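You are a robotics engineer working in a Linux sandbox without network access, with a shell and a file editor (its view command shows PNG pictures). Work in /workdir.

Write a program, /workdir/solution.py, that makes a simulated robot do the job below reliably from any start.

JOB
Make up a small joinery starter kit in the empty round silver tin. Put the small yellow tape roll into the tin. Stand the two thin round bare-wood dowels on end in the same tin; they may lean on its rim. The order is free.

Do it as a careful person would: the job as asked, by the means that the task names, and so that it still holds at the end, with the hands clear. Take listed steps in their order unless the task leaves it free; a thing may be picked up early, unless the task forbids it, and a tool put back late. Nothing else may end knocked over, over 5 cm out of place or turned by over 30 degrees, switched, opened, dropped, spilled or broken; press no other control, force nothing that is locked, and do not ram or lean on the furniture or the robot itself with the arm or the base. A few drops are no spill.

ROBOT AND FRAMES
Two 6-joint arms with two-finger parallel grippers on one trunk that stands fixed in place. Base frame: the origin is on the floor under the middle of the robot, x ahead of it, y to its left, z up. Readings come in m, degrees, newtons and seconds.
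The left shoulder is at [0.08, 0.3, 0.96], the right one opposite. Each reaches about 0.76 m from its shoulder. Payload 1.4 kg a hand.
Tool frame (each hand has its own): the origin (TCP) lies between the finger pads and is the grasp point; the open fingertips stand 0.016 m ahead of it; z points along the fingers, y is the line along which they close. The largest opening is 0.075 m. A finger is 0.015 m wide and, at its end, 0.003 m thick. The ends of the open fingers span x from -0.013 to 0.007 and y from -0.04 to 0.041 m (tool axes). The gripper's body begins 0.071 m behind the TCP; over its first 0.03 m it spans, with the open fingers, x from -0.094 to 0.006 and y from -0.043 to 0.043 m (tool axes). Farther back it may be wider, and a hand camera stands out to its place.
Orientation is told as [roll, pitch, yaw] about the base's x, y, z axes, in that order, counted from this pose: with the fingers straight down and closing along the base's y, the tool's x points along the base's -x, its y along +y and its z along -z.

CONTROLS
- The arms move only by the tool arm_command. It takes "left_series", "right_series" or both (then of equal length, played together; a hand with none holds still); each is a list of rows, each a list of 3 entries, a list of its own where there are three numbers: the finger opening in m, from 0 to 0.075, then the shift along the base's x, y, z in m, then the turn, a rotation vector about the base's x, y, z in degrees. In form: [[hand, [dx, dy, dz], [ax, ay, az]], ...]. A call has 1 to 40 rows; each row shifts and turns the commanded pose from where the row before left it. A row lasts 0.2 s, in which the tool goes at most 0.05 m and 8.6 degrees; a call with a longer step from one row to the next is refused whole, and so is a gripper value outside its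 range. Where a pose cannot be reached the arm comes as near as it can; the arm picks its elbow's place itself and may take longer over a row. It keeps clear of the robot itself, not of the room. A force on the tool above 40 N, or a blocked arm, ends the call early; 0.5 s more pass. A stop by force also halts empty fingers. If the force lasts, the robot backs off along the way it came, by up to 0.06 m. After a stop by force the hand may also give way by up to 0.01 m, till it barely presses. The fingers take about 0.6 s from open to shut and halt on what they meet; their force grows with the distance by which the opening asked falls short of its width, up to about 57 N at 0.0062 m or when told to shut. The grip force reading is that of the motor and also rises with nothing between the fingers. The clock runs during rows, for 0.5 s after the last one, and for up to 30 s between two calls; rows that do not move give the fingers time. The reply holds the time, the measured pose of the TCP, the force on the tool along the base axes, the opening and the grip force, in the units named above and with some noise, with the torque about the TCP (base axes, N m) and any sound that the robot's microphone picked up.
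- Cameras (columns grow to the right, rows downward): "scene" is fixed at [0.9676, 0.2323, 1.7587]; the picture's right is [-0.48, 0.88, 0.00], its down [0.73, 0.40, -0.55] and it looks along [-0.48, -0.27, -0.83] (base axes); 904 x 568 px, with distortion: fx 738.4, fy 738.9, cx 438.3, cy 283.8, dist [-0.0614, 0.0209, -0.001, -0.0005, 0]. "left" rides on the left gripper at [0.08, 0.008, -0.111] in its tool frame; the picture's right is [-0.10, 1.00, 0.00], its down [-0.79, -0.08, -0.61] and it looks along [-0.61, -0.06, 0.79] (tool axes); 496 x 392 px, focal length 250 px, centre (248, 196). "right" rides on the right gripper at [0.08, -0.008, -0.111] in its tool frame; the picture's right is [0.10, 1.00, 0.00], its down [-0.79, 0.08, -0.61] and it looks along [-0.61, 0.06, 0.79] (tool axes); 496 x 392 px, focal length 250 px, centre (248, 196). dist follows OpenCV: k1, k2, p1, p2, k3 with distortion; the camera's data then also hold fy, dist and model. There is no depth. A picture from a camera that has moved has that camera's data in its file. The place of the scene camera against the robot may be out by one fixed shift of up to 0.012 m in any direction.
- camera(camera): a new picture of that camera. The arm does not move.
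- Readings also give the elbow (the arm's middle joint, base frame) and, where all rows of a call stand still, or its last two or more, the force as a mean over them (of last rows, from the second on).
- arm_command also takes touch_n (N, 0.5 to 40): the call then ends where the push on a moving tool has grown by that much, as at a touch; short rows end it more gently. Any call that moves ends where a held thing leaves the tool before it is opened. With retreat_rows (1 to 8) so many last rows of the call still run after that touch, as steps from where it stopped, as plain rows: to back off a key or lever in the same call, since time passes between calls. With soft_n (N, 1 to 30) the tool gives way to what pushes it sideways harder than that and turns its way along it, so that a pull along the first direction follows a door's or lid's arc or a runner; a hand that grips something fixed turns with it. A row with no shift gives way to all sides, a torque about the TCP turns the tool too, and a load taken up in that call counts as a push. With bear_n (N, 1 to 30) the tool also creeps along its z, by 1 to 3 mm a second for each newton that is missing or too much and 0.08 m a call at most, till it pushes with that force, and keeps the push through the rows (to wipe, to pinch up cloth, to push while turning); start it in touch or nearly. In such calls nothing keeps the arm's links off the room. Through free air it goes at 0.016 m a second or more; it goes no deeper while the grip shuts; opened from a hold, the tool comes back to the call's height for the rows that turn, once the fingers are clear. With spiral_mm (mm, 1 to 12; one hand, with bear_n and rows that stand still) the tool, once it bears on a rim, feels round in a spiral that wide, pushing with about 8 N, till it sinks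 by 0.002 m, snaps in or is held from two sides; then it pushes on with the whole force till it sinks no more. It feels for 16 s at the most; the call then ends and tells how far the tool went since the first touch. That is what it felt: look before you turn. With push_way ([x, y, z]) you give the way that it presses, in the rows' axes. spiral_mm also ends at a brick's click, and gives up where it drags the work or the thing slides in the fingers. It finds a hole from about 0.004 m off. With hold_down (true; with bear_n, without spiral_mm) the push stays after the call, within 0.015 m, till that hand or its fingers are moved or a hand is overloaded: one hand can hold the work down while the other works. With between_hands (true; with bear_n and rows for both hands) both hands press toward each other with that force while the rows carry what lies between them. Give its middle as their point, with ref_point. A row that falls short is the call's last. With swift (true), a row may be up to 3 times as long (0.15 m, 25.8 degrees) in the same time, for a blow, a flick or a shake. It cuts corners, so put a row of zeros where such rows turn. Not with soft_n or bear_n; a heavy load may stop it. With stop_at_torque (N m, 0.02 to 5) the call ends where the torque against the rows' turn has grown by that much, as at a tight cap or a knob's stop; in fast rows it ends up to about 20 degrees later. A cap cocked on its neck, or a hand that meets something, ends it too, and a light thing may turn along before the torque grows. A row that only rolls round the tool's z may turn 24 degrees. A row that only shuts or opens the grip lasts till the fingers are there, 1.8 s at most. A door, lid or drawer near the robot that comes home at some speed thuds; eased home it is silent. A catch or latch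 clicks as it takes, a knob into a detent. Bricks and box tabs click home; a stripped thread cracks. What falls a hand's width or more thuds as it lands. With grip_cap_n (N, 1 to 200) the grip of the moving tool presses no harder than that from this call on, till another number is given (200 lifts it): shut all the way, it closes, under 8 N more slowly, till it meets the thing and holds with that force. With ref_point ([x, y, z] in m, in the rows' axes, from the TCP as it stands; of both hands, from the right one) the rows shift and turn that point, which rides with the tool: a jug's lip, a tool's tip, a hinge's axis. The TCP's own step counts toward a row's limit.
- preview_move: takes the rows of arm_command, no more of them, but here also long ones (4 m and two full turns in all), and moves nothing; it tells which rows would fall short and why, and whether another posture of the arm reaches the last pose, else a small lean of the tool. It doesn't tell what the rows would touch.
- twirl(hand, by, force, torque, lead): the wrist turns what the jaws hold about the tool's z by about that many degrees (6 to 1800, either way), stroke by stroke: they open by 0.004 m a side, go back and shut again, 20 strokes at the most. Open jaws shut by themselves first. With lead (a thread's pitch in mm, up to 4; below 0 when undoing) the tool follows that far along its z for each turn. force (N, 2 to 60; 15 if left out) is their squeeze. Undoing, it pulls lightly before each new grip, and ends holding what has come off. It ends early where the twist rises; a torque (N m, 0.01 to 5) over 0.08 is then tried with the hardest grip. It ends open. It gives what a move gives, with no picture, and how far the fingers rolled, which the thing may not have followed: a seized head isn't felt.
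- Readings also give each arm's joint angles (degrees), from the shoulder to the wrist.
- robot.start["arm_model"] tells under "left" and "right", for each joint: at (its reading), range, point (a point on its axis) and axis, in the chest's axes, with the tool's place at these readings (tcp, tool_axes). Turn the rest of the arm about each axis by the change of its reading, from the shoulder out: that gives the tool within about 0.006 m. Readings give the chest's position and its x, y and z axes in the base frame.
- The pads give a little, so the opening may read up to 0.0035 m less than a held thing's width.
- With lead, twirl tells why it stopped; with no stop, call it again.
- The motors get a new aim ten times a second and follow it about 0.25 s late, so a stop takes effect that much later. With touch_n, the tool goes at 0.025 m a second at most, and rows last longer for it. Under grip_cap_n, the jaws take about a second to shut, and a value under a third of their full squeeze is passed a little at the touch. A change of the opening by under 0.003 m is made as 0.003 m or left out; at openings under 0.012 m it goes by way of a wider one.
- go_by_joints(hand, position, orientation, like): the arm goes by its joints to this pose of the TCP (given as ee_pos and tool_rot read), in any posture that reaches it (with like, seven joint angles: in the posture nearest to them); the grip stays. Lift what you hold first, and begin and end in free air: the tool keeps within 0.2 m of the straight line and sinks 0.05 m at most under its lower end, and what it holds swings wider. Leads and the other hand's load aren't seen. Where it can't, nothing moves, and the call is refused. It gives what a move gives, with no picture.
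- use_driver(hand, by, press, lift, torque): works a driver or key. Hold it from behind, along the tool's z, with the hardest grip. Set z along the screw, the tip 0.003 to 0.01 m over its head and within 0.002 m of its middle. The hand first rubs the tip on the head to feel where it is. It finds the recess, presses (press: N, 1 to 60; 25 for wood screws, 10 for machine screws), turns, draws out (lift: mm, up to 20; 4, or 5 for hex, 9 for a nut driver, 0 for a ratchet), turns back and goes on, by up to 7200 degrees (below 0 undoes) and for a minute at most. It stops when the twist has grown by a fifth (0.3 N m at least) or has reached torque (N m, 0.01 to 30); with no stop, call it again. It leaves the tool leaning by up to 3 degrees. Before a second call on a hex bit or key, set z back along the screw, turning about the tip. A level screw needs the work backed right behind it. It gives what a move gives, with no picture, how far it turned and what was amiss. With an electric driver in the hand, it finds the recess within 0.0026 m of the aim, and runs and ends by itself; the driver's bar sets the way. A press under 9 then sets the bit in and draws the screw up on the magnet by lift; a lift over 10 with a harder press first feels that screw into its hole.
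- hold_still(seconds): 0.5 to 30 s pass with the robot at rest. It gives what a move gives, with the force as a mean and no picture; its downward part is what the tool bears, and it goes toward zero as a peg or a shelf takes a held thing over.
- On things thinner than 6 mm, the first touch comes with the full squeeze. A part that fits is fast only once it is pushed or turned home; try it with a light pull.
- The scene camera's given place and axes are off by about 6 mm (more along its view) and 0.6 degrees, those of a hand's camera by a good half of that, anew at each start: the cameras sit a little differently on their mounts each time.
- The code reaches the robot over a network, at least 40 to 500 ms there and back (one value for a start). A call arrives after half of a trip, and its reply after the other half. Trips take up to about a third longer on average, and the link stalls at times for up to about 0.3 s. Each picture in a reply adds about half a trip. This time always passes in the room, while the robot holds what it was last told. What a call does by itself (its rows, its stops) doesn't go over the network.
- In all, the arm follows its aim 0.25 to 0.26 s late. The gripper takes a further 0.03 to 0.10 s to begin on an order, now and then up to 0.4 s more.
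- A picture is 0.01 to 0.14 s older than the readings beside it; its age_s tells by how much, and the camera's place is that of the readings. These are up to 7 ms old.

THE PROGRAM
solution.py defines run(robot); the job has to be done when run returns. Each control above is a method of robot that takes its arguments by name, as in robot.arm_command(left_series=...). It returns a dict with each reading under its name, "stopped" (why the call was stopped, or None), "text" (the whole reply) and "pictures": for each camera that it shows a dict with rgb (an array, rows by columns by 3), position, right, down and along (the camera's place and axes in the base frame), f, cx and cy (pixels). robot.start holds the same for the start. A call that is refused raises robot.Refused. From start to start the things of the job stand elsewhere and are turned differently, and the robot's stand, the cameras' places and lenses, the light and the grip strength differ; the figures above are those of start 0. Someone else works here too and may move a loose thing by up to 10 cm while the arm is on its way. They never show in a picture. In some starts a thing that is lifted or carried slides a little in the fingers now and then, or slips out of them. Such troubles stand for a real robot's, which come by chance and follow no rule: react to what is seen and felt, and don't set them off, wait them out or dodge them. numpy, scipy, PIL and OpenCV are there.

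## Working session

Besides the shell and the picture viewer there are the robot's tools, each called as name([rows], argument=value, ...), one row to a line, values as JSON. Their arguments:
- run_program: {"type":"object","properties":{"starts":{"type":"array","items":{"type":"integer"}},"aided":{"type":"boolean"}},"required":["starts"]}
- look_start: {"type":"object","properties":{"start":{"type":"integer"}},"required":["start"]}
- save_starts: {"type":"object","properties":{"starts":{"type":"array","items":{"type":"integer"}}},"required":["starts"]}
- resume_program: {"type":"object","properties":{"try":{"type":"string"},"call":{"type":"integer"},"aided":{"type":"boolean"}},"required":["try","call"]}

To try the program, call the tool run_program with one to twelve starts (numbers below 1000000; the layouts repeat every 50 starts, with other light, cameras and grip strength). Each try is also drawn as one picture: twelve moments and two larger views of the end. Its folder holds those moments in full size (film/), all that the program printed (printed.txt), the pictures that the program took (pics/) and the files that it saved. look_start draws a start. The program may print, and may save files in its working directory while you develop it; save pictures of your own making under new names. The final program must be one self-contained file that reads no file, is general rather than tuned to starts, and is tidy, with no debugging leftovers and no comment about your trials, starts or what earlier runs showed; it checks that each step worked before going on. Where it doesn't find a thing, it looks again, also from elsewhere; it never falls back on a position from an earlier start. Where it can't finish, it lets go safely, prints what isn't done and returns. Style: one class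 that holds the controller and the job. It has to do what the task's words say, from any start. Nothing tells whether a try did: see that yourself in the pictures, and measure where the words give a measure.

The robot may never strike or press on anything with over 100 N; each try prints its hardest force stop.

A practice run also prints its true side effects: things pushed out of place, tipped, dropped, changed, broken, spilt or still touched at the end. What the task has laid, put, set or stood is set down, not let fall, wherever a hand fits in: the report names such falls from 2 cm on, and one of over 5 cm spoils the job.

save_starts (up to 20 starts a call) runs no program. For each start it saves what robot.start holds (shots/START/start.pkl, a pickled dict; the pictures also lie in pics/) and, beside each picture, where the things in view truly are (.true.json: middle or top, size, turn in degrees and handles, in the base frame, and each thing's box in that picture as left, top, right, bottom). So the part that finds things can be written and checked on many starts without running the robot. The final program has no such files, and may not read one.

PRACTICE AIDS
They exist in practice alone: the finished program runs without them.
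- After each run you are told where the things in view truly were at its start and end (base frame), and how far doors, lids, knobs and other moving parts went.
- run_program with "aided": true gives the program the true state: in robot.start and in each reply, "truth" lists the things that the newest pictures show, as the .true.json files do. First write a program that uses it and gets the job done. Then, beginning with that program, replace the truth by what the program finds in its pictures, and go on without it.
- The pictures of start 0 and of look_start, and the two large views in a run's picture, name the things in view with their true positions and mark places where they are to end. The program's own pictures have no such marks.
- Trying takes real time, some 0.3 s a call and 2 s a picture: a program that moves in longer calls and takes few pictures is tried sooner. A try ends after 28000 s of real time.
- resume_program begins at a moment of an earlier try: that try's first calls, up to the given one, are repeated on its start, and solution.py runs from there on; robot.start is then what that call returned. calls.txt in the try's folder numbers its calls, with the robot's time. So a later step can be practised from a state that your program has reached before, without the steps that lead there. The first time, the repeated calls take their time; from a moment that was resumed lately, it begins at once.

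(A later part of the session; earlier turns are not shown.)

```bash
cd /workdir/dev; cat parts/30_calib.py parts/40_find.py
```

```text
# ---------------------------------------------------------------- cameras and calibration

MAP_CELL = 0.00125
MAP_X, MAP_Y = np.arange(0.28, 0.90, MAP_CELL), np.arange(-0.58, 0.58, MAP_CELL)


def make_view(name, picture):
    axes = Rotation.from_matrix(np.array([picture[k] for k in ('right', 'down', 'along')]).T)
    return Record(name=name, rgb=np.ascontiguousarray(picture['rgb']),
                  place=np.array(picture['position'], float), axes=axes.as_matrix(),
                  focal=np.array([picture['f'], picture.get('fy', picture['f'])], float),
                  centre=np.array([picture['cx'], picture['cy']]) - 0.5,
                  dist=np.array(picture.get('dist', np.zeros(5)), float))


def project(view, points):
    local = (points - view.place) @ view.axes
    x, y = np.moveaxis(np.clip(local[..., :2] / np.maximum(local[..., 2:], 1e-3), -1.5, 1.5), -1, 0)
    if view.dist.any():
        k1, k2, p1, p2, k3 = view.dist
        r2 = x * x + y * y
        gain = 1 + r2 * (k1 + r2 * (k2 + r2 * k3))
        x, y = (x * gain + 2 * p1 * x * y + p2 * (r2 + 2 * x * x),
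                y * gain + 2 * p2 * x * y + p1 * (r2 + 2 * y * y))
    return np.stack([x, y], -1) * view.focal + view.centre


def in_picture(view, pixels, border=1):
    return ((pixels > border) & (pixels < np.array(view.rgb.shape[1::-1]) - 1 - border)).all(-1)


def sample(image, pixels):
    """Image values at pixels of any array shape."""
    flat = pixels.reshape(-1, 2).astype(np.float32)
    padded = np.pad(flat, ((0, 1024 - len(flat) % 1024), (0, 0))).reshape(-1, 1024, 2)
    values = cv2.remap(image, padded, None, cv2.INTER_LINEAR, borderMode=cv2.BORDER_REPLICATE)
    return values.reshape((-1,) + image.shape[2:])[:len(flat)].reshape(pixels.shape[:-1] + image.shape[2:])


def meet_level(place, rays, height):
    return place + rays * ((height - place[..., 2]) / rays[..., 2])[..., None]


def map_points(height, stride=1):
    x, y = np.meshgrid(MAP_X[::stride], MAP_Y[::stride], indexing='ij')
    return np.stack([x, y, np.full_like(x, height)], -1)


def blur(image, sigma):
    return cv2.GaussianBlur(image, (0, 0), sigma)


def grain_map(view, height):
    """The bench seen from straight above, reduced to its grain, and where that is valid."""
    points = map_points(height)
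    pixels = project(view, points)
    rgb = sample(view.rgb, pixels).astype(np.float32)
    grey, away = rgb.mean(-1), points - view.place
    valid = in_picture(view, pixels) & (length(away[..., :2]) < -2.2 * away[..., 2])
    valid = cv2.erode((valid & (grey > 60) & (rgb[..., 2] < 250)).astype(np.float32), np.ones((5, 5)))

    def mean(values, sigma):
        return blur(values * valid, sigma) / (blur(valid, sigma) + 1e-6)

    grain = mean(np.log(grey + 8), 0.8) - mean(np.log(grey + 8), 5)
    return grain / np.sqrt(mean(grain ** 2, 12) + 1e-4) * valid, valid


def match_grain(view, reference, height, reach):
    """Bench points as a view has them, as the reference has them, and how sharply each is fixed."""
    grain, valid = grain_map(view, height)
    padded, half, found = np.pad(reference, reach), 14, []
    whole = cv2.blur(valid, (2 * half + 1,) * 2) > 0.9
    for i, j in np.argwhere(whole[half:-half:12, half:-half:12]) * 12 + half:
        window = padded[i - half:i + half + 2 * reach + 1, j - half:j + half + 2 * reach + 1]
        fit = cv2.matchTemplate(window, grain[i - half:i + half + 1, j - half:j + half + 1],
                                cv2.TM_CCOEFF_NORMED)
        a, b = np.unravel_index(fit.argmax(), fit.shape)
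        if fit[a, b] < 0.35 or not (0 < a < 2 * reach and 0 < b < 2 * reach):
            continue
        peak = fit[a - 1:a + 2, b - 1:b + 2].astype(float)
        mixed = (peak[0, 2] + peak[2, 0] - peak[0, 0] - peak[2, 2]) / 4
        sharp = np.array([[-np.diff(peak[:, 1], 2)[0], mixed], [mixed, -np.diff(peak[1], 2)[0]]])
        if np.linalg.eigvalsh(sharp)[0] > 1e-3:
            slope = np.array([peak[2, 1] - peak[0, 1], peak[1, 2] - peak[1, 0]]) / 2
            shift = np.clip(np.linalg.solve(sharp, slope), -1, 1) + [a - reach, b - reach]
            here = np.array([MAP_X[i], MAP_Y[j], height])
            found.append((here, here + np.append(shift * MAP_CELL, 0),
                          np.linalg.cholesky(sharp / np.trace(sharp)).T))
    return [np.array(column) for column in zip(*found)] if len(found) >= 20 else None


def tie_to_scene(view, scene, reference, height):
    """Pairs of rays, of a hand camera and of the scene camera, that meet on the bench; or None."""
    trial = Record(**vars(view))
    for reach in (36, 8, 3):
        matches = match_grain(trial, reference, height, reach)
        if matches is None:
            return None
        if reach > 10:
            agree = cv2.estimateAffine2D(matches[0][:, :2] * 1e3, matches[1][:, :2] * 1e3,
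                                         ransacReprojThreshold=4, maxIters=5000)[1].ravel() > 0
            matches = [column[agree] for column in matches]
        here, there, weight = matches
        rays = (here - trial.place) @ trial.axes

        def misfit(x):
            hits = meet_level(view.place + x[:3], rays @ (turn(x[3:]) @ view.axes).T, height)
            return np.concatenate([apply(weight, (hits - there)[:, :2]).ravel() / 0.0005, x[:3] / 0.02, x[3:] / 5])

        best = least_squares(misfit, np.zeros(6), loss='soft_l1', x_scale=[0.005] * 3 + [1] * 3)
        trial.place, trial.axes = view.place + best.x[:3], turn(best.x[3:]) @ view.axes
    good = np.flatnonzero(length(best.fun[:-6].reshape(-1, 2)) < 1.5)
    if len(good) < max(25, 0.6 * len(rays)):
        return None
    good = good[np.linspace(0, len(good) - 1, 60).astype(int)]
    return Record(rays=rays[good], scene_rays=(there[good] - scene.place) @ scene.axes, weight=weight[good])


USUAL_FLEX = np.array([0.0, 1.4, 0.8, 1.4, 5.5, 4.0])
FINGER_TIPS = np.array([[0.0067, -0.039, 0.0137], [0.0067, 0.039, 0.0137]])


def find_finger_tips(views, mount):
    """Rays to the tips of the open fingers, which stand dark before the changing bench; or None."""
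    grey = np.percentile([view.rgb.mean(-1) for view in views], 60, axis=0).astype(np.float32)
    camera = Record(**{**vars(views[0]), 'place': mount[0], 'axes': mount[1]})
    rays = []
    for u, v in project(camera, FINGER_TIPS).astype(int):
        window = cv2.resize(grey[v - 24:v + 32, u - 24:u + 24], None, fx=4, fy=4, interpolation=cv2.INTER_CUBIC)
        dark = window < (np.percentile(window[-40:], 10) + np.median(window[:60])) / 2
        labels = cv2.connectedComponents(dark.astype(np.uint8))[1]
        rows, columns = np.nonzero(labels == np.bincount(labels[-1], dark[-1]).argmax())
        if rows.min() < 2:
            return None
        tip = (np.array([columns[rows < rows.min() + 8].mean(), rows.min()]) + 0.5) / 4 - 0.5
        rays.append((tip + [u - 24, v - 24] - camera.centre) / camera.focal)
    return np.array(rays)


def solve_calibration(given, scene, views):
    """The true arms, scene camera and bench height that fit the ties, and each view's error.

    An arm may be off in its joint zeros, its camera's mount and the place and tilt of its base,
    and its joints flex under the weight of the hand.
    """
    per_arm = [1.0, 1.0, 1.0, 3.0, 2.0, 3.0] + [0.004] * 3 + [0.3] * 3 + [0.008] * 3 + [0.4, 0.8]
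    spread = np.array([0.008] * 3 + [0.5] * 3 + [0.02] + [0.1, 0.5, 0.5, 2.0, 2.0, 2.0] + per_arm * 2)
    data = {}
    for side in SIDES:
        own = [view for view in views if view.name == side]
        joints = np.array([view.read[side] for view in own])
        data[side] = Record(views=own, joints=joints, levers=levers(given[side], joints),
                            tips=find_finger_tips(own, given[side].mount),
                            **{key: np.array([getattr(view.tie, key) for view in own])
                               for key in ('rays', 'scene_rays', 'weight')})

    def unpack(x):
        x, arms = x * spread, {}
        for side, y in zip(SIDES, x[13:].reshape(2, -1)):
            arm = given[side]
            arms[side] = Record(**{**vars(arm), 'offset': y[:6], 'flex': USUAL_FLEX + x[7:13],
                                   'mount': (arm.mount[0] + y[6:9], turn(y[9:12]) @ arm.mount[1]),
                                   'base': arm.base + y[12:15], 'tilt': turn([y[15], y[16], 0.0])})
        return Record(scene=(scene.place + x[:3], turn(x[3:6]) @ scene.axes), bench=BENCH_HEIGHT + x[6], arms=arms)

    def misses(fit, side):
        arm, seen = fit.arms[side], data[side]
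        place, axes, _ = forward(arm, seen.joints + arm.offset + arm.flex * seen.levers)
        rays = seen.rays @ np.swapaxes(axes @ arm.mount[1], 1, 2)
        here = meet_level((place + axes @ arm.mount[0])[:, None], rays, fit.bench)
        there = meet_level(fit.scene[0], seen.scene_rays @ fit.scene[1].T, fit.bench)
        return apply(seen.weight, (here - there)[..., :2])

    def misfit(x):
        fit, parts = unpack(x), [x]
        for side in SIDES:
            parts.append(misses(fit, side).ravel() / 0.002)
            if data[side].tips is not None:
                tips = (FINGER_TIPS - fit.arms[side].mount[0]) @ fit.arms[side].mount[1]
                parts.append((tips[:, :2] / tips[:, 2:] - data[side].tips).ravel() / 0.0015)
        return np.concatenate(parts)

    result = unpack(least_squares(misfit, np.zeros(len(spread)), loss='soft_l1', f_scale=1.5).x)
    for side in SIDES:
        for view, miss in zip(data[side].views, misses(result, side)):
            view.error = np.sqrt((miss ** 2).mean())
    return result


# ---------------------------------------------------------------- finding things
# A thing is given by the two ends of its axis.

FINGER_PROFILE = np.array([[0.016, -0.005, 0.003], [-0.018, -0.039, 0.007], [-0.037, -0.062, 0.0145],
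                           [-0.050, -0.094, 0.020], [-0.071, -0.094, 0.020]])
FINGER_FRONT = 0.007
RING = heading(np.arange(0.0, 360.0, 7.5))


def finger_edges(opening, sign, depths):
    """The four long edges of a finger; the profile gives depth, back edge and thickness."""
    back, thick = (np.interp(-depths, -FINGER_PROFILE[:, 0], FINGER_PROFILE[:, k]) for k in (1, 2))
    return np.array([np.stack(np.broadcast_arrays(x, sign * (opening / 2 + y), depths), -1)
                     for x in (back, FINGER_FRONT) for y in (0.0, thick)])


def robot_parts(arm, joints, opening):
    """An arm and its hand as convex parts, each given by its corners."""
    place, axes, chain = forward(arm, joints)
    corners = np.stack(grid(*[[-1.0, 1.0]] * 3), -1)
    hand = [finger_edges(opening, sign, FINGER_PROFILE[k:k + 2, 0]).reshape(-1, 3)
            for sign in (-1, 1) for k in range(len(FINGER_PROFILE) - 1)]
    hand += [middle + corners * half for middle, half in
             [([-0.046, 0.0, -0.08], [0.052, 0.045, 0.009]), ([-0.044, 0.0, -0.135], [0.036, 0.036, 0.05]),
              ([0.05, 0.0, -0.118], [0.055, 0.02, 0.012])]]
    return ([carry(part, place, axes) for part in hand]
            + [np.vstack([a + 0.035 * corners, b + 0.035 * corners]) for a, b in zip(chain, chain[1:])])


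def add_colours(view):
    """Colour measures for the searches."""
    logs = np.log(blur(view.rgb.astype(np.float32), 0.6) + 10)
    red, yellow = logs[..., 0] - logs[..., 1], logs[..., 1] - logs[..., 2]
    view.light = logs.mean(-1)
    view.red = np.maximum(red - yellow, -0.3)
    view.yellow = np.clip((yellow - 1.2 * np.abs(red) - 0.1) / 0.5, 0, 1.3)
    view.warmth = red + yellow
    view.wood = (2.5 * red + yellow) * (1 - np.clip((yellow - 0.75 * np.abs(red) - 0.45) / 0.3, 0, 1))
    view.orange = 3 * red - 0.6 * yellow
    view.bright = np.percentile(view.light, 80)


def free_part(view, parts):
    """The part of a picture that the parts of the robot leave free."""
    free = np.ones(view.rgb.shape[:2], np.float32)
    for part in parts:
        if ((part - view.place) @ view.axes[:, 2]).min() > 0.03:
            cv2.fillConvexPoly(free, cv2.convexHull(project(view, part).round().astype(np.int32)), 0)
    return cv2.erode(free, np.ones((5, 5)), borderValue=0)


def visible(view, points, tin=None):
    """Which points show in the picture, past the robot and the wall of the tin."""
    seen = sample(view.free, project(view, points)) > 0.5
    if tin is not None:
        ray, start = view.place - points, points - tin
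        rise = np.clip((TIN_HEIGHT - start[..., 2]) / np.maximum(ray[..., 2], 1e-3), 0, 1)
        start, ray = start[..., :2], ray[..., :2] * rise[..., None] + 1e-6
        inside = length(start) < TIN_RADIUS
        seen &= np.where(inside, length(start + ray) < TIN_INSIDE - 0.002,
                         (rise == 0) | (gap_to_rod(np.zeros(2), start, start + ray) > TIN_RADIUS))
    return seen


def pooled(parts, views):
    """Mean of (values, weights) pairs, held down where little was seen."""
    total = sum((values * weights).mean(-1) for values, weights in parts)
    return total / np.maximum(sum(weights.mean(-1) for _, weights in parts), 0.3 + 0.15 * len(views))


def dowel_score(views, ends, tin):
    """How well rods match bars of bare wood that end with them: up to 1.

    Wood is warmer than the bench, and neither dark nor red. Before the tin, which mirrors the roll, it is more orange.
    """
    start, axis = ends[:, None, 0], unit(ends[:, None, 1] - ends[:, None, 0])
    line = start + axis * np.linspace(0.004, DOWEL_LENGTH - 0.004, 18)[:, None]
    outward = axis * np.array([-1.0, 1.0])[:, None]
    sides, tips = [], []
    for view in views:
        outline = cv2.convexHull(project(view, tin + np.vstack([RING * 0.048, RING * 0.048 + TIN_HEIGHT * UP])).astype(np.int32))
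        backed = cv2.fillConvexPoly(np.zeros_like(view.light), outline, 1)
        mixed = np.where(backed > 0, view.orange, view.wood)

        def wood(points, image=mixed):
            return sample(image, project(view, points))

        sight = unit(ends.mean(1, keepdims=True) - view.place)
        across = unit(np.cross(axis, sight)) * DOWEL_RADIUS
        steps = np.array([wood(line + 0.6 * k * across) - wood(line + 1.45 * k * across) for k in (-1, 1)])
        steps = np.tanh(steps / 0.15)
        redder = wood(line, view.red) - np.maximum(*[wood(line + k * across, view.red) for k in (-2, 2)])
        wrong = np.clip(np.maximum((redder - 0.07) / 0.1, (view.bright - wood(line, view.light) - 1.0) / 0.3), 0, 1)
        slant = (axis * sight).sum(-1, keepdims=True)
        weight = np.minimum(length(np.cross(axis, sight)) / 0.45, 1)
        sides.append((0.6 * steps.min(0) + 0.4 * steps.mean(0) - wrong * (1 - wood(line, backed)),
                      weight * visible(view, line, tin)))
        edge = ends + outward * DOWEL_RADIUS * np.minimum(abs(slant) / np.sqrt(1.001 - slant ** 2), 2)
        step = sum(wood(edge - k * outward) - wood(edge + k * outward) for k in (0.0015, 0.003, 0.007)) / 3
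        tips.append((np.tanh(step / 0.2), weight * visible(view, edge + 0.004 * outward, tin)))
    return 0.7 * pooled(sides, views) + 0.3 * pooled(tips, views)


def tape_score(views, ends, tin=None):
    """How well rolls match the outline and hole of a yellow patch: up to 1."""
    centres, axes = ends.mean(1, keepdims=True), unit(np.diff(ends, axis=1))
    first = unit(np.cross(axes, [0.8, 0.6, 0.01]))
    spokes = RING[:, :1] * first + RING[:, 1:2] * np.cross(axes, first)
    parts = []
    for view in views:
        def yellow(points):
            return sample(view.yellow, project(view, points))

        top = axes * np.sign(((view.place - centres) * axes).sum(-1, keepdims=True)) * TAPE_HEIGHT / 2
        facing = ((view.place - centres - spokes * TAPE_RADIUS) * spokes).sum(-1, keepdims=True) > 0
        rim = centres + np.where(facing, -top, top) + spokes * TAPE_RADIUS
        outline = sum(yellow(rim - k * spokes) - yellow(rim + k * spokes) for k in (0.001, 0.0025, 0.006)) / 3
        parts.append((outline, visible(view, rim, tin)))
        hole = centres + top + spokes * (TAPE_HOLE + 0.0015)
        inner = sum(yellow(hole + k * spokes) - yellow(hole - k * spokes) for k in (0.001, 0.0025, 0.006)) / 3
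        parts.append((inner, 0.7 * visible(view, hole, tin)))
    return pooled(parts, views)


def tin_score(views, ends, tin=None):
    """How well upright tins match a rim and a base: up to 1."""
    parts = []
    for view in views:
        def step(image, points, gap):
            return sample(image, project(view, points + gap * RING)) - sample(image, project(view, points - gap * RING))

        rim = ends[:, 1:] + RING * (TIN_RADIUS + TIN_INSIDE) / 2
        steps = [(step(view.light, rim, k), step(view.warmth, rim, k)) for k in (0.0015, 0.003, 0.006)]
        edge = sum(np.tanh(np.hypot(np.maximum(light, -0.3 * light), warmth) / 0.35) for light, warmth in steps) / 3
        parts.append((edge, visible(view, rim)))
        base = ends[:, :1] + RING * TIN_RADIUS
        facing = (unit(view.place - base) * RING).sum(-1) > 0.1
        edge = sum(np.tanh(step(view.light, base, k) / 0.25) for k in (0.0015, 0.004)) / 2
        parts.append((edge, 0.5 * facing * visible(view, base)))
    return pooled(parts, views)


SCORES = {'tin': tin_score, 'tape': tape_score, 'dowel': dowel_score}
FOUND = {'tin': 0.58, 'tape': 0.22, 'dowel': 0.47}


def fit(kind, views, ends, shifts, turns=(), tin=None, stiffness=0.002):
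    """Fits a thing to the views by a narrowing random search along shifts and turns of given spread.

    The stiffness holds it at the given ends where the views leave it free.
    """
    basis = np.array([[*shift, 0, 0, 0] for shift in shifts] + [[0, 0, 0, *spin] for spin in turns])
    rng, middle = np.random.default_rng(0), ends.mean(0)
    best, spread = np.zeros(len(basis)), np.ones(len(basis))
    for _ in range(4 + len(basis)):
        trials = np.vstack([best, best + spread * rng.normal(size=(50 * len(basis), len(basis)))])
        moves = trials @ basis
        moved = carry(ends - middle, middle + moves[:, :3], turn(moves[:, 3:]))
        values = SCORES[kind](views, moved, tin)
        order = np.argsort(stiffness * length(trials) - values)
        best, spread = trials[order[0]], np.maximum(trials[order[:len(order) // 10]].std(0), 0.45 * spread)
    return Record(ends=moved[order[0]], score=values[order[0]], found=values[order[0]] > FOUND[kind])


def fit_resting(kind, views, ends, spread, tin=None):
    """Fits a thing that stays on its level."""
    return fit(kind, views, ends, spread * np.eye(3)[:2], [600 * spread * UP] * (kind == 'dowel'), tin)


def resting(kind, x, y, level, yaw=0.0):
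    """The ends of a thing that rests on a level, a dowel on its side."""
    if kind == 'dowel':
        return np.array([x, y, level + DOWEL_RADIUS]) + np.array([[-0.5], [0.5]]) * DOWEL_LENGTH * heading(yaw)
    return np.array([[x, y, level], [x, y, level + (TIN_HEIGHT if kind == 'tin' else TAPE_HEIGHT)]])


def fused_map(views, feature, height, tin):
    """A colour measure on a level plane, less its surroundings, as a mean over the views."""
    points = map_points(height, 2)
    total, weight = 0.0, 1.0
    for view in views:
        away = points - view.place
        seen = (visible(view, points, tin) & (length(away[..., :2]) < -2.5 * away[..., 2])).astype(np.float32)
        values = sample(getattr(view, feature), project(view, points))
        total = total + seen * np.clip(values - blur(values * seen, 20) / (blur(seen, 20) + 1e-6), -0.4, 0.4)
        weight = weight + seen
    return total / weight


def search(kind, views, bench, tin=None, count=5):
    """Things of a kind that rest anywhere on the bench, fitted, the best first."""
    feature, height = {'tin': ('light', TIN_HEIGHT), 'tape': ('yellow', TAPE_HEIGHT),
                       'dowel': ('wood', DOWEL_RADIUS)}[kind]
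    image = fused_map(views, feature, bench + height, tin)
    offsets = np.stack(np.meshgrid(*[np.arange(-36, 37) * 2 * MAP_CELL] * 2, indexing='ij'), -1)
    radius = length(offsets)

    def mean(region):
        return cv2.filter2D(image, -1, (region / region.sum()).astype(np.float32))

    headings = np.arange(0.0, 180.0, 5.0)
    if kind == 'dowel':
        responses = []
        for angle in headings:
            along, across = np.moveaxis(offsets @ about(2, angle)[:2, :2], -1, 0)
            halves = [abs(along - k * DOWEL_LENGTH / 4) < DOWEL_LENGTH / 4 for k in (-1, 1)]
            cores = [mean(half & (abs(across) < 0.0035)) for half in halves]
            flanks = [mean((abs(along) < DOWEL_LENGTH / 2) & (abs(across - k) < 0.003)) for k in (-0.011, 0.011)]
            beyond = mean((abs(abs(along) - DOWEL_LENGTH / 2 - 0.012) < 0.007) & (abs(across) < 0.0035))
            responses.append(np.minimum(*cores) - np.maximum(np.maximum(*flanks), beyond))
    elif kind == 'tape':
        responses = [mean((radius > TAPE_HOLE) & (radius < TAPE_RADIUS)) - mean(abs(radius - 0.048) < 0.006)]
    else:
        responses = [mean(abs(radius - TIN_RADIUS - 0.005) < 0.004) - mean(abs(radius - TIN_RADIUS + 0.006) < 0.004)]
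    response, which, found = np.max(responses, 0), np.argmax(responses, 0), []
    for _ in range(count):
        i, j = np.unravel_index(response.argmax(), response.shape)
        ends = resting(kind, MAP_X[2 * i], MAP_Y[2 * j], bench, headings[which[i, j]])
        found.append(fit_resting(kind, views, ends, 0.003, tin))
        response[gap_to_rod(map_points(bench, 2), *ends) < (0.013 if kind == 'dowel' else 0.03)] = -1
    return distinct(found, 0.008 if kind == 'dowel' else 0.05)


def distinct(fits, apart):
    """The fits that count as found, the best first, without those that lie along a better one."""
    kept = []
    for one in sorted(fits, key=lambda one: -one.score):
        line = np.linspace(*one.ends, 7)
        if one.found and all(np.median(gap_to_rod(line, *other.ends)) > apart for other in kept):
            kept.append(one)
    return kept


def best_fit(kind, views, trials, tin):
    """The best of many trial ends, fitted freely."""
    values = np.concatenate([SCORES[kind](views, part, tin) for part in np.array_split(trials, 8)])
    return fit(kind, views, trials[values.argmax()], 0.002 * np.eye(3), 2.5 * np.eye(3), tin, 0.01)


def painted_out(view, ends):
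    """A view as it would be without a dowel."""
    across = 1.4 * DOWEL_RADIUS * unit(np.cross(ends[1] - ends[0], ends[0] - view.place))
    line = ends + [[-0.004], [0.004]] * unit(ends[1] - ends[0])
    corners = project(view, np.vstack([line + across, line[::-1] - across])).round().astype(np.int32)
    mask = cv2.fillConvexPoly(np.zeros(view.free.shape, np.uint8), corners, 1)
    view = Record(**{**vars(view), 'rgb': cv2.inpaint(view.rgb, mask, 3, cv2.INPAINT_TELEA)})
    add_colours(view)
    return view


def search_standing(views, tin):
    """The dowels that stand in the tin, the best first."""
    def disc(step):
        points = np.stack(grid(*[np.arange(-0.039, 0.04, step)] * 2, [0.0]), -1)
        return points[length(points) < TIN_INSIDE - DOWEL_RADIUS + 0.002]

    feet, rims = tin + TIN_FLOOR * UP + disc(0.0097)[:, None], tin + TIN_HEIGHT * UP + disc(0.0043)
    trials = np.stack(np.broadcast_arrays(feet, feet + DOWEL_LENGTH * unit(rims - feet)), -2).reshape(-1, 2, 3)
    found = []
    for _ in range(2):
        one = best_fit('dowel', views, trials, tin)
        if not one.found:
            break
        found.append(one)
        views = [painted_out(view, one.ends) for view in views]
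    return found


def search_inside(views, tin):
    """The best fit of a roll that lies or leans in the tin."""
    flat = fit_resting('tape', views, resting('tape', *tin[:2], tin[2] + TIN_FLOOR), 0.007, tin)
    x, y, tilt, yaw = grid(*[np.arange(-0.024, 0.025, 0.006)] * 2, [30.0, 50, 70, 90], np.arange(0.0, 360, 15))
    axes = about(2, yaw) @ about(1, tilt) @ UP
    middle = tin + np.stack([x, y, TIN_FLOOR + TAPE_RADIUS * length(axes[:, :2]) + TAPE_HEIGHT / 2 * axes[:, 2]], -1)
    trials = middle[:, None] + axes[:, None] * [[-TAPE_HEIGHT / 2], [TAPE_HEIGHT / 2]]
    leaning = best_fit('tape', views, trials[np.hypot(x, y) < 0.025], tin)
    return leaning if leaning.score > flat.score + 0.08 else flat


def search_gripped(views, place, axes, tin):
    """The best fit of a dowel that may have swung round or slid in the fingers, its far end first."""
    angle, far, depth = grid(np.arange(-110.0, 111, 2.5), np.arange(0.07, 0.139, 0.005), [0.002, 0.007, 0.012])
    along = about(1, angle) @ UP
    trials = depth[:, None, None] * UP + along[:, None] * np.stack([far, far - DOWEL_LENGTH], 1)[..., None]
    return best_fit('dowel', views, carry(trials.reshape(-1, 3), place, axes).reshape(-1, 2, 3), tin)


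def find_edge(views, bench):
    """The x of the bench's front edge: from there on the views agree on the grain."""
    total, squares, count = 0.0, 0.0, 0.0
    for view in views:
        grain, valid = grain_map(view, bench)
        grain = blur(grain, 1.0)
        total, squares, count = total + grain, squares + grain ** 2, count + valid
    agreement = blur(total ** 2 - squares, 4) / (blur(np.maximum(count - 1, 1) * squares, 4) + 1e-3)
    return MAP_X[np.argmax(np.median(agreement[:, abs(MAP_Y) < 0.4], axis=1) > 0.3)]


def find_clutter(views, bench, edge, known):
    """Maps of the distance to bulky things and to any things that hide the light bench top, but for known rods."""
    points, shades = map_points(bench, 2), []
    for view in views:
        away = points - view.place
        seen = visible(view, points) & (length(away[..., :2]) < -2.2 * away[..., 2])
        if seen.any():
            light = sample(view.light - 2 * np.clip(view.red, 0, None), project(view, points))
            shades.append(np.where(seen, light - np.percentile(light[seen], 75), -9.0))
    shades = np.sort(shades, axis=0)
    shade = np.take_along_axis(shades, -1 - (shades > -9).sum(0, keepdims=True) // 3, 0)[0]
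    dark = (shade < -0.5) & (points[..., 0] > edge + 0.02)
    for start, end, radius in known:
        dark &= gap_to_rod(points[..., :2], start[:2], end[:2] + 1e-6) > radius + 0.02
    maps = []
    for size in (11, 2):
        mask = cv2.morphologyEx(dark.astype(np.uint8), cv2.MORPH_OPEN, np.ones((size, size)))
        outside, inside = (cv2.distanceTransform(part, cv2.DIST_L2, 5) for part in (1 - mask, mask))
        maps.append(cv2.resize(outside - inside, (len(MAP_Y), len(MAP_X))) * 2 * MAP_CELL)
    return maps
```

```bash
cd /workdir/dev; cat parts/50_plan.py parts/55_grasp.py
```

```text
# ---------------------------------------------------------------- room to move

CLUTTER_HEIGHT, TRANSIT_FLOOR = 0.125, 0.06
ALL_CLUTTER = np.full((len(MAP_X), len(MAP_Y)), -1.0, np.float32)
HAND_BODY = np.array([[x, y, -0.086, 0.021] for x in (-0.085, -0.06, -0.035, -0.01) for y in (-0.03, 0.0, 0.03)]
                     + [[-0.044, 0.0, z, 0.038] for z in (-0.12, -0.15)]
                     + [[x, 0.0, -0.115, 0.015] for x in (0.01, 0.035, 0.06)]
                     + [[0.086, y, -0.119, 0.018] for y in (-0.012, 0.012)])
LINK_RADIUS, ARM_MARGIN = 0.05, 0.035


def balls(centres, radius):
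    centres = np.reshape(centres, (-1, 3))
    return np.column_stack([centres, np.full(len(centres), radius)])


def hand_balls(opening):
    """Balls that stand for the hand, as rows of x, y, z and radius in the tool frame."""
    edges = np.array([finger_edges(opening, sign, np.linspace(0.016, -0.071, 12)) for sign in (-1, 1)])
    faces = [edges[:, 1, 3:] * share + edges[:, 3, 3:] * (1 - share) for share in (0.25, 0.5, 0.75)]
    return np.vstack([balls(edges, 0.0), balls(faces, 0.0), HAND_BODY])


def arm_balls(arm, joints, riding):
    """Centres and radii of the balls of the links and of those that ride with the tool."""
    place, axes, chain = forward(arm, joints)
    links = [chain[k] + share * (chain[k + 1] - chain[k]) for k, share in
             [(0, 0.5), (1, 0.0), (1, 0.25), (1, 0.5), (1, 0.75), (2, 0.0), (2, 1.0)]]
    return (np.concatenate([np.stack(links, -2), carry(riding[:, :3], place, axes)], -2),
            np.concatenate([np.full(len(links), LINK_RADIUS), riding[:, 3]]))


def arm_rods(arm, joints):
    """Rods of start, end and radius that enclose an arm and its hand."""
    place, axes, chain = forward(arm, joints)
    tip, body, lens = carry(np.array([[0.0, 0.0, -0.02], [-0.044, 0.0, -0.09], [0.07, 0.0, -0.115]]), place, axes)
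    line = [*chain, body, tip]
    return [(a, b, LINK_RADIUS + ARM_MARGIN) for a, b in [*zip(line, line[1:]), (body, lens)]]


def read_map(image, points):
    return sample(image, (points[..., 1::-1] - [MAP_Y[0], MAP_X[0]]) / MAP_CELL)


def gaps(world, points):
    """The distance of points from the nearest thing on or above the bench."""
    out = np.maximum(read_map(world.clutter, points), points[..., 2] - world.bench - CLUTTER_HEIGHT)
    for top, radius in world.drums:
        out = np.minimum(out, np.maximum(length((points - top)[..., :2]) - radius, points[..., 2] - top[2]))
    for start, end, radius in world.rods:
        out = np.minimum(out, gap_to_rod(points, start, end) - radius)
    return out


def clearance(world, arm, joints, riding, floor=TRANSIT_FLOOR):
    """The least distance of an arm from the things about it and from a level over the bench."""
    centres, radii = arm_balls(arm, joints, riding)
    above = np.maximum(centres[..., 2] - world.bench - floor, world.edge - centres[..., 0])
    return (np.minimum(gaps(world, centres), above) - radii).min(-1)


def plan_path(world, arm, start, end, riding, rng, margin=0.025):
    """Joint angles along a way that is short and keeps clear, or None."""
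    place = forward(arm, np.array([start, end]))[0]
    share = np.linspace(0, 1, 12 + int(length(place[1] - place[0]) / 0.03 + abs(end - start).max() / 8))[:, None]
    straight = start + share * (end - start)
    direct = clearance(world, arm, straight, riding)
    wanted = np.minimum(margin, np.minimum(direct[0] + 0.1 * share[:, 0], direct[-1] + 0.1 * share[::-1, 0]) - 0.003)
    if (direct >= wanted).all():
        return straight
    for spread in (12.0, 25.0, 40.0):
        swerve = rng.normal(size=(60, 1, 6)) * spread
        paths = straight + swerve * np.sin(np.pi * share).clip(0) ** 0.7
        paths = paths[joint_room(arm, paths[:, 1:-1]).min(-1) > 1.0]
        if len(paths):
            lack = (wanted - clearance(world, arm, paths, riding)).max(-1).clip(0)
            best = np.argmin(length(np.diff(forward(arm, paths)[0], axis=1)).sum(-1) + 60 * lack)
            if lack[best] < 0.008:
                return paths[best]
    return None


def viewpoints(arm, targets, rng, distances, steep):
    """Random postures in which the hand camera sees targets past the fingers, and its places."""
    count, away = len(targets), targets - arm.base
    yaw = np.degrees(np.arctan2(away[:, 1], away[:, 0])) + rng.uniform(-70, 70, count)
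    axes = about(2, yaw) @ about(1, -rng.uniform(0, 90, count)) @ TOOL_DOWN @ about(2, rng.uniform(-110, 110, count))
    lens = targets - axes @ unit(np.array([-0.25, 0.0, 1.0])) * rng.uniform(*distances, (count, 1))
    joints, room = inverse(arm, lens - axes @ arm.mount[0], axes)
    sight = unit(targets - lens)
    good = (room > 6) & (sight[:, 2] < -steep) & (joints[:, 1] > -35)
    return joints[good], lens[good]


# ---------------------------------------------------------------- ways to take and to set down

HOVER, EASY_REACH = 0.095, 0.61
OPENING = {'tin': 0.03, 'tape': 0.04, 'dowel': 0.03}
WIDTH = {'tin': TIN_RADIUS - TIN_INSIDE, 'tape': 0.018, 'dowel': 2 * DOWEL_RADIUS}


def shortfall(room, wanted):
    return np.clip(1 - room / wanted, 0, None) ** 2


def hand_axes(yaw, lean, pitch):
    """The fingers pitched along their flat side from straight down, leant to one finger and turned."""
    return about(2, yaw) @ about(0, lean) @ about(1, -pitch) @ TOOL_DOWN


def lowest(riding, axes):
    """The height of the lowest of the balls over the TCP."""
    return (axes[..., 2, :] @ riding[:, :3].T - riding[:, 3]).min(-1)


def bench_cost(world, place, axes):
    """The cost of bringing the hand, but for the ends of its fingers, near the bench."""
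    hand = hand_balls(0.03)
    room = place[:, 2] + lowest(hand[hand[:, 2] < -0.03], axes) - world.bench
    return np.where(room > 0.006, 3 * shortfall(room, 0.025), np.inf)


def way_up(rise, swerve):
    return rise * UP + np.clip(rise / 0.03 - 1, 0, 1) * swerve


def raised(pose, rise):
    """A pose lifted by a rise, turned about its pivot by its share of the tilt and, higher up, moved by its swerve."""
    spin = turn(pose.tilt * rise / HOVER)
    return pose.pivot + way_up(rise, pose.swerve) + apply(spin, pose.place - pose.pivot), spin @ pose.axes


def moved_with(pose, before, after):
    """A pose that follows a resting thing from one place to another."""
    runs = [complex(*(ends[1] - ends[0])[:2].round(6)) + 1e-9 for ends in (before, after)]
    spin = about(2, np.degrees(np.angle(runs[1] / runs[0])))
    place, pivot = (after.mean(0) + spin @ (point - before.mean(0)) for point in (pose.place, pose.pivot))
    return Record(**{**vars(pose), 'place': place, 'pivot': pivot, 'axes': spin @ pose.axes})


def ranked(world, arm, place, axes, cost, riding, count, pivot=np.zeros(3), swerve=np.zeros(3)):
    """The cheapest poses to come down on from above, with the costs of reach and of nearness added.

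    At the end of its reach the hand has to tilt up as it rises; it does so about a pivot that rides with it.
    """
    index = np.flatnonzero(np.isfinite(cost))
    index = index[inverse(arm, place[index], axes[index])[1] > 2]
    if not len(index):
        return []
    poses = Record(place=place[index], axes=axes[index], pivot=place[index] + axes[index] @ pivot,
                   tilt=np.zeros(3), swerve=np.broadcast_to(swerve, place.shape)[index])
    tight = inverse(arm, *raised(poses, HOVER))[1] < 4
    poses.tilt = 11.0 * tight[:, None] * unit(np.cross(poses.pivot - arm.base, UP))
    joints, room = (np.array(a) for a in zip(*[inverse(arm, *raised(poses, k * HOVER)) for k in (0, 0.5, 1)]))
    cost = (cost[index] + bench_cost(world, poses.place, poses.axes) + 0.5 * tight
            + np.where(room.min(0) > 2, 3 * shortfall(room.min(0), 20) + 12 * shortfall(room.min(0), 7), np.inf))
    best = np.argsort(cost)[:min(count, np.isfinite(cost).sum())]
    if not len(best):
        return []
    room = clearance(world, arm, joints[:2, best], riding, floor=-1.0).min(0)
    cost[best] += np.where(room > 0.003, 5 * shortfall(room, 0.025), np.inf)
    return [Record(index=index[k], cost=cost[k], **{key: value[k] for key, value in vars(poses).items()})
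            for k in sorted(best, key=lambda k: cost[k]) if np.isfinite(cost[k])]


def thing_balls(kind, ends):
    """Balls along a dowel, or points on the two outer edges of a roll."""
    if kind == 'dowel':
        return balls(np.linspace(*ends, 15), DOWEL_RADIUS)
    along = unit(ends[1] - ends[0])
    first = unit(np.cross(along, [0.01, 1.0, 0.01]))
    return balls(ends[:, None] + TAPE_RADIUS * (RING[::2, :1] * first + RING[::2, 1:2] * np.cross(along, first)), 0.0)


def wall_grasps(kind, world, arm, ends):
    """Ways to take the roll or the tin by its wall, one finger inside, each with the thing's ends in the hand."""
    if kind == 'tape':
        wall, depth = (TAPE_RADIUS + TAPE_HOLE - 0.003) / 2, 0.014
        yaw, lean, pitch, inner = grid(np.arange(0.0, 360, 10), np.arange(-14.0, 15, 7), [0.0, 11, 22, 32, 41, 49], [-1, 1])
    else:
        wall, depth = TIN_INSIDE - 0.001, 0.018
        yaw, lean, pitch, inner = grid(np.arange(0.0, 360, 5), [0.0], np.arange(22.0, 71, 3), [-1, 1])
    tips = balls([finger_edges(WIDTH[kind], sign, np.linspace(0.016, -0.014, 16)) for sign in (-1, 1)], 0.0)
    axes = hand_axes(0 * yaw, lean, pitch)
    points, low = tips[:, :3] @ np.swapaxes(axes, 1, 2), lowest(tips, axes)
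    sunk = np.ma.array(points, mask=np.repeat(points[..., 2:] > low[:, None, None] + depth, 3, -1))
    middle = np.array((sunk.min(1) + sunk.max(1)) / 2)
    place = ends[1] + apply(about(2, yaw), inner[:, None] * [0, wall, 0] - middle * [1, 1, 0]) - (depth + low)[:, None] * UP
    cost = ((pitch - 22) / 18) ** 2 + (lean / 8) ** 2
    grasps = ranked(world, arm, place, about(2, yaw) @ axes, cost, hand_balls(OPENING[kind]), 400 if kind == 'tape' else 2000)
    for grasp in grasps:
        k = grasp.index
        along = unit(UP @ grasp.axes * [1, 0, 1]) * length(ends[1] - ends[0])
        centre = (ends.mean(0) - grasp.place) @ grasp.axes * [1, 0, 1] - [0, inner[k] * wall, 0]
        grasp.key, grasp.held = (inner[k], pitch[k]), centre + np.array([[-0.5], [0.5]]) * along
    return grasps


def tape_setting(world, arm, tin, held, near=None):
    """The best pose for letting the roll go: deep in the tin, with the fingers off its wall."""
    hand, roll = hand_balls(WIDTH['tape'] + 0.006), thing_balls('tape', held)
    lean, pitch, above = grid(np.arange(-54.0, 55, 6), np.arange(-8.0, 65, 6), [0.0, 0.007, 0.015, 0.024, 0.033])
    axes = hand_axes(0 * lean, lean, pitch)
    centre, along = axes @ held.mean(0), axes @ unit(held[1] - held[0])
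    place = (TIN_FLOOR + above - lowest(roll, axes))[:, None] * UP - centre * [1, 1, 0]
    fall = (place + centre)[:, 2] - TIN_FLOOR - TAPE_HEIGHT / 2
    keep = (fall < 0.035) & (abs(along[:, 2]) > 0.6)
    place, axes, centre, along, fall, above = (a[keep] for a in (place, axes, centre, along, fall, above))
    uphill = -unit(along * [1, 1, 0]) * np.sign(along[:, 2:])
    landing = centre + uphill * (TAPE_RADIUS * (1 - abs(along[:, 2:])) + TAPE_HEIGHT / 2 * length(along[:, :2])[:, None])
    cloud = np.concatenate([np.vstack([hand[hand[:, 3] == 0], roll])[:, :3] @ np.swapaxes(axes, 1, 2),
                            landing[:, None] + RING[::3] * (TAPE_RADIUS - 0.005)], 1)
    cloud = np.take_along_axis(cloud, np.argsort(cloud[..., 2:], 1)[:, :170], 1).astype(np.float32)
    over = cloud[..., 2] + place[:, 2:] - TIN_HEIGHT
    for step in np.geomspace(0.005, 0.0003, 20):
        spread = cloud[..., :2] + place[:, None, :2].astype(np.float32)
        room = np.maximum(TIN_INSIDE - np.hypot(spread[..., 0], spread[..., 1]), over)
        place[:, :2] -= step * unit(spread[np.arange(len(place)), room.argmin(-1)])
    room = room.min(-1)
    cost = np.where(room > 0.001, (fall / 0.012) ** 2 + 12 * shortfall(room, 0.008) + above / 0.01, np.inf)
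    which, yaw = grid(np.flatnonzero(np.isfinite(cost)), np.arange(0.0, 360, 10))
    place, axes, cost = tin[0] + apply(about(2, yaw), place[which]), about(2, yaw) @ axes[which], cost[which]
    if near is not None:
        cost = cost + length(turn_between(near, axes)) / 40
    for setting in ranked(world, arm, place, axes, cost, hand, 100, held.mean(0)):
        k = which[setting.index]
        setting.fall, setting.room, setting.above = fall[k], room[k], above[k]
        return setting
    return None


def dowel_grasps(world, arm, ends):
    """Ways to take a lying dowel near one end, each with its ends in the hand, the far one first.

    A skew grasp swings the dowel round as the fingers close.
    """
    end, flip, skew, lean, pitch, distance = grid([0, 1], [0.0, 180], np.arange(-24.0, 25, 12),
                                                  np.arange(-21.0, 22, 7), np.arange(-16.0, 49, 8), [0.105, 0.115, 0.126])
    along = unit(ends[1 - end] - ends[end])
    spot, yaw = ends[end] + distance[:, None] * along, np.degrees(np.arctan2(along[:, 1], along[:, 0])) + skew
    axes = hand_axes(yaw + flip, lean, pitch)
    tips = balls([finger_edges(WIDTH['dowel'], sign, FINGER_PROFILE[:2, 0]) for sign in (-1, 1)], 0.0)
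    place = spot - axes @ [0.001, 0.0, 0.016]
    place += axes[..., 2] * ((world.bench - place[:, 2] - lowest(tips, axes)) / axes[:, 2, 2])[:, None]
    cost = ((pitch - 10) / 28) ** 2 + (lean / 11) ** 2 + (skew / 12) ** 2 + ((distance - 0.112) / 0.02) ** 2
    grasps = ranked(world, arm, place, axes, cost, hand_balls(OPENING['dowel']), 500)
    for grasp in grasps:
        k = grasp.index
        gripped = spot[k] + np.array([[-distance[k]], [DOWEL_LENGTH - distance[k]]]) * heading(yaw[k])
        grasp.key, grasp.held = (flip[k], pitch[k], distance[k]), (gripped - grasp.place) @ grasp.axes
    return grasps


def gap_to_roll(points, ends):
    """The distance of points from the ring of a roll."""
    away, axis = points - ends.mean(0), unit(ends[1] - ends[0])
    radius = length(np.cross(away, axis))
    return np.maximum(abs(away @ axis) - TAPE_HEIGHT / 2, np.maximum(radius - TAPE_RADIUS, TAPE_HOLE - radius))


def dowel_footings(tin, roll, standing):
    """For each way of leaning, the best place for a foot on the floor of the tin, and its cost.

    The foot passes the rim well inside. Lower down it may brush the wall or another dowel, which give way.
    """
    def room(points):
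        wall = np.maximum(TIN_INSIDE - length((points - tin[0])[..., :2]), points[..., 2] - tin[1, 2] - 0.003)
        return wall - DOWEL_RADIUS, (wall if roll is None else gap_to_roll(points, roll)) - DOWEL_RADIUS

    lean, yaw = grid([7.0, 14, 21, 27], np.arange(0.0, 360, 15))
    frames = about(2, yaw) @ about(1, lean)
    offsets = np.stack(grid(*[np.arange(-0.038, 0.039, 0.002)] * 2, [0.0]), -1)
    offsets = offsets[length(offsets) < TIN_INSIDE - DOWEL_RADIUS]
    feet = tin[0] + TIN_FLOOR * UP + offsets
    wall, ring = np.min(room(feet[:, None] + np.linspace(0, 0.06, 13)[:, None] * UP), -1)
    entry = np.minimum(wall + 0.003, ring)
    best = np.argsort(-entry)[:80]
    feet, entry = feet[best], entry[best]
    swerves = -unit(offsets[best]) * np.clip(length(offsets[best]) - 0.022, 0, None)[:, None]
    rods = feet[:, None] + frames[:, None, None, :, 2] * np.linspace(0, DOWEL_LENGTH, 29)[:, None]
    swept = rods[..., ::2, None, :] + way_up(np.linspace(0, 0.1, 17)[:, None], swerves[:, None, None])
    rim, side = room(rods[..., 8:, :])[0].min(-1), room(swept)[1].min((-1, -2))
    cost = 4 * shortfall(entry, 0.008) + shortfall(side, 0.004) + 2 * shortfall(rim, 0.006) + rim / 0.02
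    for other in standing:
        gap = gap_to_rod(swept, *other) - 2 * DOWEL_RADIUS
        low = swept[..., 2] < tin[0, 2] + 0.035
        cost = cost + 2 * shortfall((gap + 0.003 * low).min((-1, -2)), 0.005)
    return Record(frames=frames, feet=feet[cost.argmin(-1)], swerves=swerves[cost.argmin(-1)], cost=cost.min(-1))


def dowel_setting(world, arm, footings, held, near=None):
    """The best pose for standing a held dowel in the tin."""
    along = unit(held[1] - held[0])
    first = unit(np.cross([0.0, 1.0, 0.0], along))
    spins = about(2, np.arange(0.0, 360, 12)) @ np.array([first, np.cross(along, first), along])
    which, spin = grid(np.arange(len(footings.cost)), np.arange(len(spins)))
    axes = footings.frames[which] @ spins[spin]
    place, cost = footings.feet[which] - axes @ held[0], footings.cost[which]
    if near is not None:
        cost = cost + length(turn_between(near, axes)) / 25
    for count in (40, 400):
        for setting in ranked(world, arm, place, axes, cost, hand_balls(0.025), count, held[0], footings.swerves[which]):
            return setting
    return None


def bench_spots(world, arm, kind, held, litter, rng):
    """Poses for laying a held thing on the free bench, as flat as the hand allows."""
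    thing, hand = thing_balls(kind, held), hand_balls(OPENING[kind])
    lean, pitch = grid(np.arange(-21.0, 22, 7), np.arange(-24.0, 73, 2))
    axes = hand_axes(0 * lean, lean, pitch)
    height = -np.minimum(lowest(thing, axes), lowest(hand_balls(WIDTH[kind]), axes))
    fall = height + axes[:, 2] @ held.mean(0) - (TAPE_HEIGHT / 2 if kind == 'tape' else DOWEL_RADIUS)
    cost = fall / 0.004 + abs(lean) / 20 + bench_cost(world, (world.bench + height)[:, None] * UP, axes)
    pick = rng.choice(np.argsort(cost)[:4], 1500)
    axes = about(2, rng.uniform(-180, 180, 1500)) @ axes[pick]
    middle = rng.uniform([world.edge + 0.05, -0.36, 0], [world.edge + 0.2, 0.36, 0], (1500, 3))
    place = (middle - axes @ held.mean(0)) * [1, 1, 0] + (world.bench + height[pick])[:, None] * UP
    points = carry(thing[:, :3], place, axes)
    free = (points[..., 0].min(-1) > world.edge + 0.03) & (read_map(litter, points).min(-1) > 0.03)
    spots = ranked(world, arm, place, axes, np.where(free, cost[pick] - cost.min(), np.inf), np.vstack([hand, thing]), 300)
    return sorted(spots, key=lambda spot: max(spot.cost, 1.0) + rng.uniform())


def handier_place(world, arm, tin, litter, rng):
    """A place near the tin, with a free way to it, where an arm reaches well down into it."""
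    goals = rng.uniform([world.edge + 0.065, -0.35, tin[2]], [tin[0], 0.35, tin[2]], (3000, 3))
    way = np.linspace(tin, goals, 16)
    room = np.minimum(gaps(world, way), read_map(litter, way)) - TIN_RADIUS
    beyond = np.clip(length((goals - arm.base)[:, :2]) - EASY_REACH + 0.07, 0, None)
    cost = (beyond / 0.03) ** 2 + 6 * shortfall(room[-1], 0.07) + length(goals - tin) / 0.1
    return goals[np.argmin(cost + 1e3 * np.clip(np.minimum(room[0], 0.015) - room.min(0), 0, None))]
```

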